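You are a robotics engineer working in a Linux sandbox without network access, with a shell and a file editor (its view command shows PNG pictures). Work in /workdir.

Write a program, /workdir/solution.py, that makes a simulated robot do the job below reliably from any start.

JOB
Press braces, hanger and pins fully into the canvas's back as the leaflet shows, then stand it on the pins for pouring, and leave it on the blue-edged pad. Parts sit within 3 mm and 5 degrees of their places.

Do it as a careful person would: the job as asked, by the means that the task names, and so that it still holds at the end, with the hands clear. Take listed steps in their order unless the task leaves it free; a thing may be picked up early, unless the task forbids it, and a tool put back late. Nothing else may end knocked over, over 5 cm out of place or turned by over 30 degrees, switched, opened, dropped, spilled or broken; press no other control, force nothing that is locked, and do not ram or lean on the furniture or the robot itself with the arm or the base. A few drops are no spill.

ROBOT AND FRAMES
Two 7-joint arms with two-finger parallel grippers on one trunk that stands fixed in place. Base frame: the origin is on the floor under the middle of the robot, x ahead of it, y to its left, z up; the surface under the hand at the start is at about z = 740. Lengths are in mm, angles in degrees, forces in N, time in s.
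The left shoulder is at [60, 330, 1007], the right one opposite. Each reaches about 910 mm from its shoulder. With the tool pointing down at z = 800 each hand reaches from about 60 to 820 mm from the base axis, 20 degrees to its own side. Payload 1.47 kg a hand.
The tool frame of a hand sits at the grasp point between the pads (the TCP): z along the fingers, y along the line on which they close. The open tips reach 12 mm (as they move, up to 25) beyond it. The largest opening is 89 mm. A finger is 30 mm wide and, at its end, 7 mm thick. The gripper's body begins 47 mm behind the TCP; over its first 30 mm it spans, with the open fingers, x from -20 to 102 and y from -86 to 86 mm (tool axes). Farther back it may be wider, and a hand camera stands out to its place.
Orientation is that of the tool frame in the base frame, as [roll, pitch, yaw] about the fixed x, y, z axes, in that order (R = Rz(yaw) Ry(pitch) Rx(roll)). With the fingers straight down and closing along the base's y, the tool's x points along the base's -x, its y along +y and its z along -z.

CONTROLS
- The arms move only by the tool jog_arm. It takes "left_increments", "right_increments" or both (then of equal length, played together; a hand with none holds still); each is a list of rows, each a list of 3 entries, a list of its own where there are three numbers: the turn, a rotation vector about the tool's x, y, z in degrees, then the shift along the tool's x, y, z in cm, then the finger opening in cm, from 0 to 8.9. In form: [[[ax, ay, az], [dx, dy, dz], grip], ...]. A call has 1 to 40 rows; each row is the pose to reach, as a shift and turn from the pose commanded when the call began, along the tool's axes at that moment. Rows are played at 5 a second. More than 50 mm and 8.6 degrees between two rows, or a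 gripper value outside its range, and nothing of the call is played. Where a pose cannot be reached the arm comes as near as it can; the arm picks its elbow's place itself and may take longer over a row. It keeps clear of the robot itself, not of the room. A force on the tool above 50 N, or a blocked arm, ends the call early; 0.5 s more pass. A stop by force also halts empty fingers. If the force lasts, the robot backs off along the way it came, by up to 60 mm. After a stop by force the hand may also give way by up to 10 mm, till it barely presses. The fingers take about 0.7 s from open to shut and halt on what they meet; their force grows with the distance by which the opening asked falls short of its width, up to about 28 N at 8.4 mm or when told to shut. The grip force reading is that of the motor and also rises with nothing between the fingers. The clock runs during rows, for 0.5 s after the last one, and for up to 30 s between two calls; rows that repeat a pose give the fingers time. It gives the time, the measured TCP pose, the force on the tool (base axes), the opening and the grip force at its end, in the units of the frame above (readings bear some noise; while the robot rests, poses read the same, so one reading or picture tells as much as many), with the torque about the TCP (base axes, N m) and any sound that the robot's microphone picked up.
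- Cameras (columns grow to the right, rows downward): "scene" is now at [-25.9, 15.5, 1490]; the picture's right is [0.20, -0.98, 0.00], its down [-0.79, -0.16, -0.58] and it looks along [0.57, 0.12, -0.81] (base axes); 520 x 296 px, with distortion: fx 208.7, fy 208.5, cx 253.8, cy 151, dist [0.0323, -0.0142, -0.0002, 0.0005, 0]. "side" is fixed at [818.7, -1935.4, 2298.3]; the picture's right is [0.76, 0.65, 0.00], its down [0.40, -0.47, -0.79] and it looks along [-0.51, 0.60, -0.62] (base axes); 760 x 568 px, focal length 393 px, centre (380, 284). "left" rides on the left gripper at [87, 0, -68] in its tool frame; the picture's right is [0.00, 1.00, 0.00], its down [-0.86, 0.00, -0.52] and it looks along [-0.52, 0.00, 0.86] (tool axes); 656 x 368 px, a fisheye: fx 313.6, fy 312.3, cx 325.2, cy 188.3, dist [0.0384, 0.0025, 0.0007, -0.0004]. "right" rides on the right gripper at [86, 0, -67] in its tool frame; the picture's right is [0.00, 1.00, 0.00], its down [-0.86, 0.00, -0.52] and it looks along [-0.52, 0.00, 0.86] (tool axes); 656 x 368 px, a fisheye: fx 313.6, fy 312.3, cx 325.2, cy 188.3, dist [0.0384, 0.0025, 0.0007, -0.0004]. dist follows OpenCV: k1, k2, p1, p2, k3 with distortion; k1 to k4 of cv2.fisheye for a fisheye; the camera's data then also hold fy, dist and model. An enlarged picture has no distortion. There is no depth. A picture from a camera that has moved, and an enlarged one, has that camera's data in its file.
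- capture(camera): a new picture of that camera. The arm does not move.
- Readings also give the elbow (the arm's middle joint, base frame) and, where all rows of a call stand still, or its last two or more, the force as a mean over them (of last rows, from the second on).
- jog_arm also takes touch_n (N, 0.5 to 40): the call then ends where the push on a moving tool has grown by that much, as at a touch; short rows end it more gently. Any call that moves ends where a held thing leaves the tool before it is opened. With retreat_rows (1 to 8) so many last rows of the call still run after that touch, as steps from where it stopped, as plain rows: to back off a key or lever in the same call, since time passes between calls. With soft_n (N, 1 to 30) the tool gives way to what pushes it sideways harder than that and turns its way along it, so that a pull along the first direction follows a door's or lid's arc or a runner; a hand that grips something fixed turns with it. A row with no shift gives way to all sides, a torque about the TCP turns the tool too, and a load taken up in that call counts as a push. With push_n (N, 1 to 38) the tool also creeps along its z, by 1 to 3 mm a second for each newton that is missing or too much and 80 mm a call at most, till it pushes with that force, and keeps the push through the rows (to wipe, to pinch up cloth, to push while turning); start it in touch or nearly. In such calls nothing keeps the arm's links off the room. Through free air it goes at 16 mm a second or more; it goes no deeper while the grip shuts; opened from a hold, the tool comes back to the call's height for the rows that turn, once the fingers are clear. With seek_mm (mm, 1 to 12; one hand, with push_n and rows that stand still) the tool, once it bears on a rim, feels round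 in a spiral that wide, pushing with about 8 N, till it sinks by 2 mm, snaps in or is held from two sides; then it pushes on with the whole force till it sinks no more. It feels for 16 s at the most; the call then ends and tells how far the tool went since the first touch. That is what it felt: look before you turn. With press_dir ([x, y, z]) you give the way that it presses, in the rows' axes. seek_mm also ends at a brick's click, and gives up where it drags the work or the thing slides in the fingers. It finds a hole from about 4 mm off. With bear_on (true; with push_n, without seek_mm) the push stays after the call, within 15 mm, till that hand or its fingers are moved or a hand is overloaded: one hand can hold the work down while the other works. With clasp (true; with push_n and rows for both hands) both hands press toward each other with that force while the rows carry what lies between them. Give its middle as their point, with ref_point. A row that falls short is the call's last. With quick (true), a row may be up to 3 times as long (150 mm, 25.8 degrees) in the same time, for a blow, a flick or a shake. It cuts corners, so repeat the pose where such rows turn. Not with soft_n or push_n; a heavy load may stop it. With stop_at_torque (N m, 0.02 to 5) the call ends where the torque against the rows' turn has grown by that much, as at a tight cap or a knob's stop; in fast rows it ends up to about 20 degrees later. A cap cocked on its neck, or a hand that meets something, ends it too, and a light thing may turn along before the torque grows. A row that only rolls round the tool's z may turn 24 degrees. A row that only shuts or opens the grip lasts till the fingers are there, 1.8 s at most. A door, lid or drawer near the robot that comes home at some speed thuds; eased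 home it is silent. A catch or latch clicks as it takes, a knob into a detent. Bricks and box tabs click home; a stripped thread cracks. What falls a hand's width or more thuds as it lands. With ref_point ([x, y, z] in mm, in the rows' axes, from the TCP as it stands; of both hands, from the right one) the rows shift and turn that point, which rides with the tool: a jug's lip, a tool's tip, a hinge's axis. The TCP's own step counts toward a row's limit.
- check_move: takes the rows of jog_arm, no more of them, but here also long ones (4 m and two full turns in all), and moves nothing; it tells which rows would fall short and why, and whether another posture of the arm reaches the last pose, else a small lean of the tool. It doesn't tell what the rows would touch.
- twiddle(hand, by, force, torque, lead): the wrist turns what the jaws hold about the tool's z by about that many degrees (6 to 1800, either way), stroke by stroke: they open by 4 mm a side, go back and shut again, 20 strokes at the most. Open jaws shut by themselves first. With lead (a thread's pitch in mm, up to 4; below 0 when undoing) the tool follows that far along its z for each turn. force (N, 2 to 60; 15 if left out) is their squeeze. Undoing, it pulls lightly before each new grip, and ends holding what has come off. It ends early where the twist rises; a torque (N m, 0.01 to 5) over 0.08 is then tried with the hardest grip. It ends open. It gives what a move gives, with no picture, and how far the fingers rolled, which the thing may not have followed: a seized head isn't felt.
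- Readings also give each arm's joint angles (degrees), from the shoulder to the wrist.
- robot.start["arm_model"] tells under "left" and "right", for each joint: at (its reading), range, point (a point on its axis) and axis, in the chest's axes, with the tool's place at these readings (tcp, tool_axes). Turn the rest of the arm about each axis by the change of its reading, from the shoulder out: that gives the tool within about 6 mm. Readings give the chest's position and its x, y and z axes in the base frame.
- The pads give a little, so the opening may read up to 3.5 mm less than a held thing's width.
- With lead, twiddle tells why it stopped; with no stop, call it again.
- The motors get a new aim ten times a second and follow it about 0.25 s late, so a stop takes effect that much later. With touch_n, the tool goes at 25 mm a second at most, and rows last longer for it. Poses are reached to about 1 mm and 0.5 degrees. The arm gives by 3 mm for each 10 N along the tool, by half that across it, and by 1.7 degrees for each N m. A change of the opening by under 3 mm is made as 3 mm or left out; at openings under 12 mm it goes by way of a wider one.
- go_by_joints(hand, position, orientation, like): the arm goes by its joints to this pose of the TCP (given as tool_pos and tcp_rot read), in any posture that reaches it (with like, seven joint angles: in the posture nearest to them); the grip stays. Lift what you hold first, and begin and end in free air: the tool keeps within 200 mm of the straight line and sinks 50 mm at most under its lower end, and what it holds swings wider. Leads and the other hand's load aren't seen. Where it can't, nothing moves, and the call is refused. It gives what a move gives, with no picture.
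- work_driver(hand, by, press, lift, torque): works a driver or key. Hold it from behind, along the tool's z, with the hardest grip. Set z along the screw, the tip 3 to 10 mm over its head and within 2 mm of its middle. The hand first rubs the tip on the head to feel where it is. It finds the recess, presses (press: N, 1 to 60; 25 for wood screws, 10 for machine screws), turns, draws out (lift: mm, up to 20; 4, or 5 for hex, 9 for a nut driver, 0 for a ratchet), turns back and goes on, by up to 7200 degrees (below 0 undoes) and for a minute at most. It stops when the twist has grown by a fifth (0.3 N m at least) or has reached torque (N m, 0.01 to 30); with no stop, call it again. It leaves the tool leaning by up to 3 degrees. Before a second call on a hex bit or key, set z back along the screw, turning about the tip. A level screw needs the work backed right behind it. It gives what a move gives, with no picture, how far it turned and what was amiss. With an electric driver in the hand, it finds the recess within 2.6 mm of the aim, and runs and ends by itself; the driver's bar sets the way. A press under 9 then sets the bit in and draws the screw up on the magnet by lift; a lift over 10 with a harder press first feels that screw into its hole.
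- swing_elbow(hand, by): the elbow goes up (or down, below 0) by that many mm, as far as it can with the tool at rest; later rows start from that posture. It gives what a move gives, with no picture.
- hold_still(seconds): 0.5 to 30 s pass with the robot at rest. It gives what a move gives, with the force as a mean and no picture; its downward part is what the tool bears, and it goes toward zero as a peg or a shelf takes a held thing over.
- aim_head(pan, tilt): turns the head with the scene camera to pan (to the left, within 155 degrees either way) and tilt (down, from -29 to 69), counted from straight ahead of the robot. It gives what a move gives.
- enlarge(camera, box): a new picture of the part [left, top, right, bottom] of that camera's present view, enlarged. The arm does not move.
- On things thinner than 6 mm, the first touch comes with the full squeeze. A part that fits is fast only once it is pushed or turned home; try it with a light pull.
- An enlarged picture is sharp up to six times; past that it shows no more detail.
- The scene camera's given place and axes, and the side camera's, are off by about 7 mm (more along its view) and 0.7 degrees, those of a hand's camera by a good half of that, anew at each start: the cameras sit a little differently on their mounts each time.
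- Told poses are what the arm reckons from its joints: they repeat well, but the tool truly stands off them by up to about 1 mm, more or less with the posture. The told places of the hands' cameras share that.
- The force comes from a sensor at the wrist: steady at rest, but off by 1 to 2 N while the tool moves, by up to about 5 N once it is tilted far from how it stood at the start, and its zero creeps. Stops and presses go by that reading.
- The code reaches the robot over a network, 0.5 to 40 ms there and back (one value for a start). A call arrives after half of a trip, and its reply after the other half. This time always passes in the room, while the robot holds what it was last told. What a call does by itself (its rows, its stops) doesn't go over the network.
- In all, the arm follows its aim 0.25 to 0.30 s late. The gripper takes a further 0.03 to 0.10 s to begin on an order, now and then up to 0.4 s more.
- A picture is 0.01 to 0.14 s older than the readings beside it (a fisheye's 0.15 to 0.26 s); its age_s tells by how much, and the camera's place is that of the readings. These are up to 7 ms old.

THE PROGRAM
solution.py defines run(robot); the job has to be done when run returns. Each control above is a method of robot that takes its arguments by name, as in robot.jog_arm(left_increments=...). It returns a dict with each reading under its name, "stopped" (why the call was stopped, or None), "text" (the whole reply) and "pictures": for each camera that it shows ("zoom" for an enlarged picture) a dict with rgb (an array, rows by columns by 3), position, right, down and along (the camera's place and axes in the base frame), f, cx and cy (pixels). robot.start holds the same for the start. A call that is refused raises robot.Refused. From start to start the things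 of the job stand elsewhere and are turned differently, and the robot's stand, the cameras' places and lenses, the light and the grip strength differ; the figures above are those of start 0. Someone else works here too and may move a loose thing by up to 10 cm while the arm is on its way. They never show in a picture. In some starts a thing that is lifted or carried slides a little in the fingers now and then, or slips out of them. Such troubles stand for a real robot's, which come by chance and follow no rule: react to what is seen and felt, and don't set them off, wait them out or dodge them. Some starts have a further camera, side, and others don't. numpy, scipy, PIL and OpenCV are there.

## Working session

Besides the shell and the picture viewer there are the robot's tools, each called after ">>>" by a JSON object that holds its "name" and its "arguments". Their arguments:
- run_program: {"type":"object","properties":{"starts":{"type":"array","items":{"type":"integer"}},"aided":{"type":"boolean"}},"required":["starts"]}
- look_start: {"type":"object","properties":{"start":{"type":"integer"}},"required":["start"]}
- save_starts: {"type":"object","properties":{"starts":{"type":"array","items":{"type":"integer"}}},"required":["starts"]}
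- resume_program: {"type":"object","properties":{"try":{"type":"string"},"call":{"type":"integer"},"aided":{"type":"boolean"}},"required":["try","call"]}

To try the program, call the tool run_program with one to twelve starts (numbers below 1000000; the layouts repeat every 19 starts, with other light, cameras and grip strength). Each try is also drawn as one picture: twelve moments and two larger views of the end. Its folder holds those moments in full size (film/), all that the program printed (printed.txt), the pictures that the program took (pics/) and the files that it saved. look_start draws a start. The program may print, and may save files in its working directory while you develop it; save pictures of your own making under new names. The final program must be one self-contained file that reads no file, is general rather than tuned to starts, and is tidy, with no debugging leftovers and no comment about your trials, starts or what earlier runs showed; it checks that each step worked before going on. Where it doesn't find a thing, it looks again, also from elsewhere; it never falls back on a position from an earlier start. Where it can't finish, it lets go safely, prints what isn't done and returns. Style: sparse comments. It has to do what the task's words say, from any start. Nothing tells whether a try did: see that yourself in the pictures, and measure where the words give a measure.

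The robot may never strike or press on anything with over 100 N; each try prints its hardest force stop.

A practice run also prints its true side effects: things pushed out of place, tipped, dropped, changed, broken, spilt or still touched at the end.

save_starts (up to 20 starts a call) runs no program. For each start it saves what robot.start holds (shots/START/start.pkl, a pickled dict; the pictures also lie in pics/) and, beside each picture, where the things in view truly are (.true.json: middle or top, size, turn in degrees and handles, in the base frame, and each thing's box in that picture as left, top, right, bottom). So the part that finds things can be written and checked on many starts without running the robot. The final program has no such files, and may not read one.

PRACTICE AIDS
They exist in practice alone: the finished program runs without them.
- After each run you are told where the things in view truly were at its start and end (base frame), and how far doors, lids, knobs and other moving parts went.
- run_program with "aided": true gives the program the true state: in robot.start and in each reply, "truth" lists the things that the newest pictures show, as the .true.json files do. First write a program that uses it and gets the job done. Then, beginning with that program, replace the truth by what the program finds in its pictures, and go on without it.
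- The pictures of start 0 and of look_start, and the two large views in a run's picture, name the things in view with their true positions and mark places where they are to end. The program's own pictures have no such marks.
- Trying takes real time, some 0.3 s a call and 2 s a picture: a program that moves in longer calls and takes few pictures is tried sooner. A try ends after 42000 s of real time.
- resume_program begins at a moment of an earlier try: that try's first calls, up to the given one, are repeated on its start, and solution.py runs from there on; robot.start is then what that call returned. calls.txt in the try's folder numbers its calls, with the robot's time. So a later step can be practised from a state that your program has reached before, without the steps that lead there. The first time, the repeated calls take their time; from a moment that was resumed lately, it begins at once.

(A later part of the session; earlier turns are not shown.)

```bash
cd /workdir && wc -l src/*.py dev/*.py && ls runs | tail -20
```

```text
   110 src/a_base.py
    59 src/b_picture.py
   348 src/c_arm.py
   151 src/d_outline.py
   145 src/e_sight.py
   116 src/e_sight_pin.py
   191 src/f_bench.py
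    96 src/g_canvas.py
    79 src/g_press.py
    99 src/h_brace.py
   166 src/i_hanger.py
   147 src/j_pins.py
    13 dev/build.py
    34 dev/core0.py
    29 dev/exp_acc.py
     6 dev/exp_b2.py
    10 dev/exp_brace.py
     9 dev/exp_cal.py
     7 dev/exp_h.py
    31 dev/exp_ins.py
    28 dev/exp_lift.py
    19 dev/exp_p.py
     6 dev/exp_pin.py
     7 dev/exp_scan.py
    14 dev/exp_survey.py
    16 dev/exp_tmp.py
    22 dev/fake.py
    49 dev/geo.py
    25 dev/geo2.py
    31 dev/kin.py
    33 dev/lib0.py
    12 dev/m.py
    17 dev/mont.py
    31 dev/off.py
  1768 dev/sol.py
    14 dev/survey.py
    13 dev/t1.py
    26 dev/t10.py
     8 dev/t11.py
     8 dev/t12.py
    13 dev/t13.py
     8 dev/t14.py
    19 dev/t2.py
     8 dev/t3.py
    17 dev/t4.py
     5 dev/t5.py
    26 dev/t6.py
    14 dev/t7.py
    20 dev/t8.py
    10 dev/t9.py
    41 dev/trace.py
  4174 total
010_start14
010_start16
010_start17
010_start24
010_start4
010_start6
010_start7
010_start8
011_start10
012_start10
013_start10
014_start10
015_start10
016_start10
017_start10
018_start10
019_start10
020_start10
021_start10
022_start10
```

```bash
cd /workdir && cat src/a_base.py src/b_picture.py src/c_arm.py
```

```text
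"""Fit braces, hanger and pins to a pouring canvas and stand it on its pins on the pad."""
from collections import namedtuple
from functools import lru_cache

import cv2
import numpy as np
from scipy.optimize import least_squares
from scipy.spatial.transform import Rotation

TABLE = 740.0
PAD = np.array([195.0, 240.0])
PAD_BORDER = 36.0

# The canvas's frame: origin in the middle of its back, x along it, y toward the hanger, z out of the back.
CANVAS = np.array([177.8, 139.7])
THICK = 18.0
BAR = 38.0
BACK = TABLE + THICK
PIN_HOLES = np.array([[158.8, 120.6, 0], [-158.8, 120.6, 0], [-158.8, -120.6, 0], [158.8, -120.6, 0]])
HANGER_HOLES = np.array([[19.0, 125.9, 0], [-19.0, 125.9, 0]])

X, Y, Z = np.eye(3)


class Trouble(Exception):
    """A step did not work out."""


def turn(axis, degrees):
    return Rotation.from_rotvec(np.asarray(axis, float) * degrees, degrees=True).as_matrix()


def turned(vector):
    return Rotation.from_rotvec(vector, degrees=True).as_matrix()


def turn_vector(R):
    return Rotation.from_matrix(R).as_rotvec(degrees=True)


def norm(v):
    return float(np.linalg.norm(v))


def unit(v):
    return np.asarray(v, float) / norm(v)


def heading(degrees):
    return turn(Z, degrees)[:, 0]


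def bearing(v):
    return float(np.degrees(np.arctan2(v[1], v[0])))


def wrap(degrees, period=360.0):
    return (degrees + period / 2) % period - period / 2


class Pose:
    def __init__(self, p=(0, 0, 0), R=np.eye(3)):
        self.p, self.R = np.array(p, float), np.array(R, float)

    def __matmul__(self, other):
        return Pose(self.p + self.R @ other.p, self.R @ other.R)

    def __call__(self, points):
        return np.asarray(points, float) @ self.R.T + self.p

    def inv(self):
        return Pose(-self.R.T @ self.p, self.R.T)

    def moved(self, shift):
        return Pose(self.p + shift, self.R)

    def swung(self, R, about):
        return Pose(about + R @ (self.p - about), R @ self.R)

    def toward(self, other, share):
        return Pose(self.p + share * (other.p - self.p), self.R @ turned(share * turn_vector(self.R.T @ other.R)))

    def apart(self, other):
        return norm(other.p - self.p), norm(turn_vector(self.R.T @ other.R))

    @property
    def yaw(self):
        return bearing(self.R[:, 0])

    def __repr__(self):  #DBG
        return '<%s %s>' % (np.round(self.p, 1), np.round(Rotation.from_matrix(self.R).as_euler('xyz', degrees=True), 1))  #DBG


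def flat(x, y, z, yaw):
    return Pose((x, y, z), turn(Z, yaw))


def tool_axes(azimuth, lean=0.0):
    """Fingers down with the camera toward the azimuth; a lean swings the fingers toward the camera's side."""
    return turn(Z, azimuth) @ turn(Y, -lean) @ np.diag([1.0, -1.0, -1.0])


Box = namedtuple('Box', 'pose half')


def box_distance(box, points):
    d = np.abs((points - box.pose.p) @ box.pose.R) - box.half
    return np.linalg.norm(np.maximum(d, 0), axis=-1) + np.minimum(d.max(-1), 0)


class Picture:
    """An enlarged picture, which is free of distortion, with its camera's pose."""

    def __init__(self, data, correction=Pose()):
        u, _, vt = np.linalg.svd(np.array([data['right'], data['down'], data['along']], float).T)
        self.told = Pose(data['position'], u @ vt)
        self.camera = self.told @ correction
        self.f, self.centre = data['f'], np.array([data['cx'], data['cy']]) - 0.5
        self.rgb = np.asarray(data['rgb'], np.float32)
        self.hidden = np.zeros(self.rgb.shape[:2], np.uint8)

    def project(self, points):
        q = (np.asarray(points, float) - self.camera.p) @ self.camera.R
        return q[..., :2] / np.maximum(q[..., 2:], 1.0) * self.f + self.centre

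    def rays(self, uv):
        xy = (np.asarray(uv, float) - self.centre) / self.f
        return np.concatenate([xy, np.ones(xy.shape[:-1] + (1,))], -1) @ self.camera.R.T

    def on_level(self, uv, z):
        d = self.rays(uv)
        return self.camera.p + d * (z - self.camera.p[2]) / d[..., 2:]

    def hide(self, points):
        uv = np.clip(self.project(points), -5000, 5000).astype(np.int32)
        cv2.fillConvexPoly(self.hidden, cv2.convexHull(uv), 1)

    def shows(self, uv):
        h, w = self.hidden.shape
        u, v = np.round(np.clip(uv[..., 0], -1, w)).astype(int), np.round(np.clip(uv[..., 1], -1, h)).astype(int)
        inside = (u > 0) & (v > 0) & (u < w - 1) & (v < h - 1)
        return inside & (self.hidden[np.clip(v, 0, h - 1), np.clip(u, 0, w - 1)] == 0)

    def sample(self, uv, image=None):
        uv = uv.astype(np.float32)
        return cv2.remap(self.rgb if image is None else image, uv[..., 0], uv[..., 1], cv2.INTER_LINEAR,
                         borderMode=cv2.BORDER_REPLICATE)

    def plan_view(self, grid):
        """The colours at a grid's points, and where the picture shows them."""
        uv = self.project(grid.points)
        step = grid.step * self.f / norm(grid.pose.p - self.camera.p)
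        image = cv2.GaussianBlur(self.rgb, (0, 0), 0.4 * step) if step > 1.5 else self.rgb
        return self.sample(uv, image), self.shows(uv)


class Grid:
    """Points on a plane; columns run along the pose's x, rows along its y."""

    def __init__(self, pose, half, step):
        self.pose, self.step = pose, step
        self.count = np.ceil(np.broadcast_to(half, 2) / step).astype(int)
        self.x, self.y = np.meshgrid(*(np.arange(-n, n + 1) * step for n in self.count))
        self.points = pose(np.stack([self.x, self.y, 0 * self.x], -1))

    def at(self, column, row):
        return self.pose(np.append((np.array([column, row]) - self.count) * self.step, 0))


class Chain:
    """An arm's kinematics, for many postures at once."""

    def __init__(self, model, chest):
        self.rest, self.range = np.array(model['at']), np.array(model['range'])
        self.points = chest(model['point'])
        self.axes = np.array([unit(chest.R @ a) for a in model['axis']])
        self.tool = chest @ Pose(model['tcp'], np.array(model['tool_axes']).T)
        self.cross = np.array([np.cross(np.eye(3), a) for a in self.axes])

    def forward(self, q):
        a = np.radians(q - self.rest)[..., None, None]
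        R, t = np.tile(np.eye(3), (len(q), 1, 1)), np.zeros((len(q), 3))
        points, axes = np.empty((2, len(q), 7, 3))
        for j, K in enumerate(self.cross):
            points[:, j], axes[:, j] = R @ self.points[j] + t, R @ self.axes[j]
            R = R @ (np.eye(3) + np.sin(a[:, j]) * K + (1 - np.cos(a[:, j])) * (K @ K))
            t = points[:, j] - R @ self.points[j]
        return R @ self.tool.p + t, R @ self.tool.R, points, axes

    def use(self, q):
        return (q - self.range.mean(1)) / (np.ptp(self.range, axis=1) / 2)

    def solve(self, p, R, q, rounds):
        for k in range(rounds + 1):
            p_now, R_now, points, axes = self.forward(q)
            miss = np.hstack([(p - p_now) / 300, Rotation.from_matrix(R @ R_now.transpose(0, 2, 1)).as_rotvec()])
            if k == rounds:
                return q, 300 * np.linalg.norm(miss, axis=1)
            Jt = np.concatenate([np.cross(axes, p_now[:, None] - points) / 300, axes], 2)
            J, u = Jt.transpose(0, 2, 1), self.use(q)
            ease = -(np.array([0, 0, 0.25, 0, 0.08, 0, 0]) * u + 0.3 * u ** 7)[..., None] * (k < rounds - 5)
            step = (ease + Jt @ np.linalg.solve(J @ Jt + 1e-3 * np.eye(6), miss[..., None] - J @ ease))[..., 0]
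            step *= np.minimum(1, 0.4 / (np.abs(step).max(1, keepdims=True) + 1e-9))
            q = np.clip(q + np.degrees(step), self.range[:, 0] + 8, self.range[:, 1] - 8)

    def strain(self, q):
        u = self.use(q)
        return 3 * (u ** 8).sum(1) + 2 * u[:, 2] ** 2 + 0.5 * u[:, 4] ** 2 + (np.maximum(0, 56 - q[:, 3]) / 12) ** 2


OPEN = 89.0
MOUNT = Pose((86.5, 0, -67.5), np.array([[0, 1, 0], [-0.8566, 0, -0.516], [-0.516, 0, 0.8566]]).T)


def tip(gap):
    """How far the fingertips reach beyond the TCP."""
    return float(np.sqrt(54.7 ** 2 - (gap / 2 - 9.5) ** 2)) - 30.0


@lru_cache(maxsize=64)
def finger_balls(gap):
    g, t = gap / 2, tip(gap)
    balls = [(x, g + 3.5, t - z, 3.5) for x in (-11.5, -4, 4, 11.5) for z in (3.5, 10)]
    balls += [(x, g + 6.3, t - z, 6.3) for x in (-9, 0, 9) for z in (19, 30, 42)]
    return np.array([(x, s * y, z, r) for x, y, z, r in balls for s in (1, -1)])


def body_balls(gap):
    balls = [(0, gap / 2 + 14, tip(gap) - 50, 14), (0, 49 + 0.3 * gap, -48 - 0.2 * gap, 12), (0, 27, -64, 26),
             (0, 20, -95, 33), (0, 14, -130, 38), (-46, 10, -92, 16), (-46, 10, -110, 16), (90, 5, -83, 19),
             (55, 0, -110, 8), (0, 10, -165, 42), (0, 0, -205, 45)]
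    return np.array([(x, s * y, z, r) for x, y, z, r in balls for s in (1, -1)])


def placed(balls, p, R):
    return p[:, None] + balls[:, :3] @ R.transpose(0, 2, 1)


def clearance(points, radii, boxes):
    least = (points[..., 2] - TABLE - radii).min(-1)
    for box in boxes:
        least = np.minimum(least, (box_distance(box, points) - radii).min(-1))
    return least


def finger_room(poses, gap, boxes):
    """How far the fingers stay from the boxes at each pose."""
    balls = finger_balls(gap)
    points = placed(balls, np.array([t.p for t in poses]), np.array([t.R for t in poses]))
    return np.min([np.full(len(poses), 99.0)] + [(box_distance(b, points) - balls[:, 3]).min(1) for b in boxes], 0)


class Hand:
    SAFE = TABLE + 130

    def __init__(self, robot, side, things, readings):
        self.robot, self.side, self.things, self.readings = robot, side, things, readings
        self.sign = 1 if side == 'left' else -1
        start = robot.start
        self.chain = Chain(start['arm_model'][side], Pose(start['chest position'], np.array(start['chest axes']).T))
        self.shoulder = self.chain.points[0]
        self.lens = start['pictures'][side]
        self.correction = Pose()
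        self.opening = min(self.gap, OPEN)
        self.settled = True
        self.snaps = 0

    def read(self, name):
        return np.array(self.readings[self.side + '_' + name], float)

    @property
    def pose(self):
        return Pose(self.read('tool_pos'), Rotation.from_euler('xyz', self.read('tcp_rot'), degrees=True).as_matrix())

    @property
    def joints(self):
        return self.read('joint angles')

    @property
    def gap(self):
        return float(self.read('finger_gap'))

    @property
    def force(self):
        return self.read('force')

    @property
    def mount(self):
        return MOUNT @ self.correction

    def call(self, name, **arguments):
        reply = getattr(self.robot, name)(**arguments)
        self.readings.update(reply)
        self.settled = name == 'hold_still'
        self.snaps += 'snap' in str(reply.get('heard'))
        return reply

    def wait(self, seconds=0.5):
        return self.call('hold_still', seconds=seconds)

    def rows(self, poses, gaps, **options):
        here = self.pose.inv()
        steps = [here @ pose for pose in poses]
        rows = [[turn_vector(s.R).tolist(), (s.p / 10).tolist(), float(np.clip(g, 0, OPEN)) / 10]
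                for s, g in zip(steps, gaps)]
        self.opening = gaps[-1]
        return self.call('jog_arm', **{self.side + '_increments': rows}, **options)

    def move(self, *poses, gap=None, speed=200.0, spin=35.0, **options):
        """Along straight lines through the poses; speeds per second. Tells why it was stopped, if it was."""
        path, last = [], self.pose
        for pose in poses:
            length, angle = last.apart(pose)
            n = max(1, int(np.ceil(5 * max(length / speed, angle / spin))))
            path += [last.toward(pose, (k + 1) / n) for k in range(n)]
            last = pose
        gap = self.opening if gap is None else gap
        calls = -(-len(path) // 40)
        size = -(-len(path) // calls)
        for k in range(0, len(path), size):
            part = path[k:k + size]
            stopped = self.rows(part, [gap] * len(part), **options)['stopped']
            if stopped:
                return stopped
        return None

    def go(self, *poses, **options):
        """A move through free air that has to arrive."""
        stopped = self.move(*poses, **options)
        if not stopped and self.pose.apart(poses[-1])[0] > 2.5:
            stopped = self.move(poses[-1], **options)
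        length, angle = self.pose.apart(poses[-1])
        if stopped or length > 5 or angle > 3:
            raise Trouble('the %s hand did not get to its place (%s)' % (self.side, stopped or 'out of reach'))

    def settle(self, pose, tries=3):
        """Closes in on a pose as finely as the arm can."""
        for _ in range(tries):
            length, angle = self.pose.apart(pose)
            if length < 0.35 and angle < 0.2:
                return
            self.move(pose)

    def feel(self, pose, force=6.0):
        """Slowly toward a pose, until something is touched; tells how far short it stopped."""
        self.move(pose, speed=25, spin=10, touch_n=force)
        return norm(pose.p - self.pose.p)

    def push(self, force, poses, way=-Z, **options):
        """Bears along a way with a force while passing the poses."""
        return self.rows(poses, [self.opening] * len(poses), push_n=force, press_dir=(way @ self.pose.R).tolist(), **options)

    def ease_off(self):
        """Takes back the way by which the arm has given under a downward push."""
        self.shift((0.6 * max(0, self.force[2]) + 3) * (Z + 0.35 * heading(bearing(self.pose.p - self.shoulder))), speed=60)

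    def shift(self, by, **options):
        return self.move(self.pose.moved(by), **options)

    def grip(self, gap, slowly=False):
        n = int(np.clip(abs(gap - self.gap) / 3, 1, 25)) if slowly else 1
        gaps = list(np.linspace(self.gap, gap, n + 1)[1:]) + [gap] * 2
        self.rows([self.pose] * len(gaps), gaps)
        return self.gap

    @property
    def holding(self):
        return self.opening == 0 and self.gap > 3

    def clear_view(self):
        if not self.holding and self.gap < OPEN - 3:
            self.grip(OPEN)

    def room(self, q, gap, boxes, fingers=False):
        """The least distance of hand and forearm from the table and the boxes, for each posture."""
        p, R, joints, _ = self.chain.forward(q)
        balls = np.vstack([body_balls(gap), finger_balls(gap)]) if fingers else body_balls(gap)
        forearm = np.stack([joints[:, 4] + s * (joints[:, 3] - joints[:, 4]) for s in (0, 0.25, 0.5, 1)], 1)
        return clearance(np.hstack([placed(balls, p, R), forearm]), np.append(balls[:, 3], [55] * 4), boxes)

    def plan(self, ways, costs=None, gap=None, skip=(), fingers=False):
        """The best of several ways, each a list of poses to pass: (its number, the posture to begin it in)."""
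        costs = np.zeros(len(ways)) if costs is None else np.array(costs, float)
        gap = self.opening if gap is None else gap
        boxes = [box for name, box in self.things.items() if name not in skip]
        seeds = []
        for way in ways:
            out = -self.sign * bearing(way[0].p - self.shoulder)
            seeds += [self.joints] + [(out, 30, 0, 100, a, b, c) for a, b in ((0, 50), (0, -40), (90, 60), (-90, 60))
                                      for c in (-100, 100)]
        each = len(seeds) // len(ways)
        which, q = np.repeat(np.arange(len(ways)), each), np.array(seeds, float)
        worst, first = np.zeros(len(q)), q
        for k in range(len(ways[0])):
            p, R = np.array([w[k].p for w in ways])[which], np.array([w[k].R for w in ways])[which]
            before = q
            q, miss = self.chain.solve(p, R, q, 16 if k else 30)
            room = self.room(q, gap, boxes, fingers)
            worst = np.maximum(worst, self.chain.strain(q) + np.maximum(0, 20 - room) / 6)
            good = (miss < 2) & (room > 2) & (q[:, 3] > 36)
            if k:
                good &= np.abs(q - before).max(1) < 30 + 1.5 * max(w[k - 1].apart(w[k])[1] for w in ways)
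            if not good.any():
                return None
            which, q, worst, first = which[good], q[good], worst[good], (first if k else q)[good]
        best = np.argmin(worst + costs[which] + np.abs(first - self.joints).max(1) / 200)
        return int(which[best]), first[best]

    def by_joints(self, q):
        """Along a straight line of the joints, in short legs so that the tool keeps to the foreseen path."""
        start = self.joints
        legs = int(np.ceil(np.max(np.abs(q - start) / (45, 45, 60, 60, 70, 60, 150))))
        for k in range(1, legs + 1):
            like = start + (q - start) * k / legs
            p, R = (a[0] for a in self.chain.forward(like[None])[:2])
            try:
                reply = self.call('go_by_joints', hand=self.side, position=p.tolist(), like=like.tolist(),
                                  orientation=Rotation.from_matrix(R).as_euler('xyz', degrees=True).tolist())
            except self.robot.Refused:
                self.go(Pose(p, R))
                continue
            if reply['stopped']:
                raise Trouble('the %s arm was stopped on its way' % self.side)

    def joint_line_free(self, *postures):
        boxes = list(self.things.values())
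        for a, b in zip(postures, postures[1:]):
            room = self.room(np.linspace(a, b, 25), self.opening, boxes, fingers=True)
            if room.min() < min(45, room[0] - 3, room[-1] - 3):
                return False
        return True

    def raised(self, q, height):
        p, R = self.chain.forward(q[None])[:2]
        for back in (0, 30, 60, 100):
            aim = p + Z * max(0, height - p[0, 2]) - back * heading(bearing(p[0] - self.shoulder))
            high, miss = self.chain.solve(aim, R, q[None], 16)
            if miss[0] < 2:
                return high[0], Pose(aim[0], R[0])
        return q, Pose(p[0], R[0])

    def rise(self, height=None):
        height = height or self.SAFE
        if self.pose.p[2] < height - 5:
            self.move(self.raised(self.joints, height)[1])

    def travel(self, pose, q):
        """To a pose in free air, in the planned posture."""
        if np.abs(q - self.joints).max() < 25 and self.joint_line_free(self.joints, q):
            return self.go(pose)
        self.rise()
        above = self.raised(q, self.SAFE)[0]
        routes = [[above]]
        for height in (self.SAFE + 70, self.SAFE + 170):
            routes.append([self.raised(self.joints, height)[0], self.raised(q, height)[0]])
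        routes.append([np.array([(self.joints[0] + q[0]) / 2, -15, 0, 130, 0, 50, q[6]]), above])
        for posture in next((r for r in routes if self.joint_line_free(self.joints, *r)), routes[-1]):
            self.by_joints(posture)
        self.go(pose)

    def begin(self, ways, costs=None, **options):
        """Plans, and travels to the first pose of the best way; tells that way's number."""
        found = self.plan(ways, costs, **options)
        if found is None:
            raise Trouble('the %s hand cannot reach there' % self.side)
        self.travel(ways[found[0]][0], found[1])
        return found[0]

    def park(self):
        rest = Pose(self.shoulder + (240, self.sign * 170, 0), tool_axes(self.sign * 35))
        if self.pose.apart(rest)[0] > 20:
            self.begin([[rest]])

    def viewpoint(self, target, distance, azimuth, slant=0.0, off=0.0):
        """The tool pose whose camera sees the target from a distance, slanting toward the azimuth from straight down.

        off turns the camera further, so that the target lies that far from the picture's middle, away from the fingers.
        """
        R = tool_axes(azimuth, 31.06 + slant - off)
        sight = turn(Z, azimuth) @ turn(Y, -slant) @ -Z
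        return Pose(target - distance * sight - R @ self.mount.p, R)

    def visit(self, target, distance, slants=(0, 15, 30, 45), off=10.0):
        """Brings the camera over the target, as nearly straight above it as can be."""
        out = bearing(target - self.shoulder)
        options = [(a, s) for a in (0, -30, 30, -60, 60, -100, 100) for s in slants]
        self.begin([[self.viewpoint(target, distance, out + a, s, off)] for a, s in options],
                   [abs(a) / 100 + abs(s - slants[0]) / 5 for a, s in options], fingers=True)

    def look(self, points, margin=0.0):
        """An enlarged picture of the points and a margin round them, with the fingers marked as hidden."""
        if not self.settled:
            self.wait()
        q = (self.pose @ self.mount).inv()(np.atleast_2d(points))
        r = np.hypot(q[:, 0], q[:, 1]) + 1e-9
        angle = np.arctan2(r, q[:, 2])
        lens = self.lens
        uv = q[:, :2] * (lens['f'] * angle * (1 + lens['dist'][0] * angle ** 2) / r)[:, None] + (lens['cx'], lens['cy'])
        spare = lens['f'] * margin / np.linalg.norm(q, axis=1).min()
        size = np.array(lens['rgb'].shape[1::-1])
        low, high = np.clip(uv.min(0) - spare, (60, 0), size - 60), np.clip(uv.max(0) + spare, 60, size - (60, 0))
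        half = np.minimum(np.maximum((high - low) / 2, 52), size / 2)
        middle = np.clip((low + high) / 2, half, size - half)
        box = np.round(np.concatenate([middle - half, middle + half])).astype(int).tolist()
        picture = Picture(self.robot.enlarge(camera=self.side, box=box)['pictures']['zoom'], self.correction)
        self.hide_fingers(picture)
        return picture

    def hide_fingers(self, picture):
        g, t = self.gap / 2, tip(self.gap)
        e = 1.5 if norm(self.correction.p) else 7.0
        for s in (1, -1):
            for ys, zs in (((g - e, g + 7 + e), (t + e, t - 15)), ((g - e, g + 13 + e), (t - 12 + e, t - 45)),
                           ((min(g, 8) - e, g + 45), (t - 38 + e, -75))):
                picture.hide(self.pose([(x, s * y, z) for x in (-16 - e, 16 + e) for y in ys for z in zs]))
```

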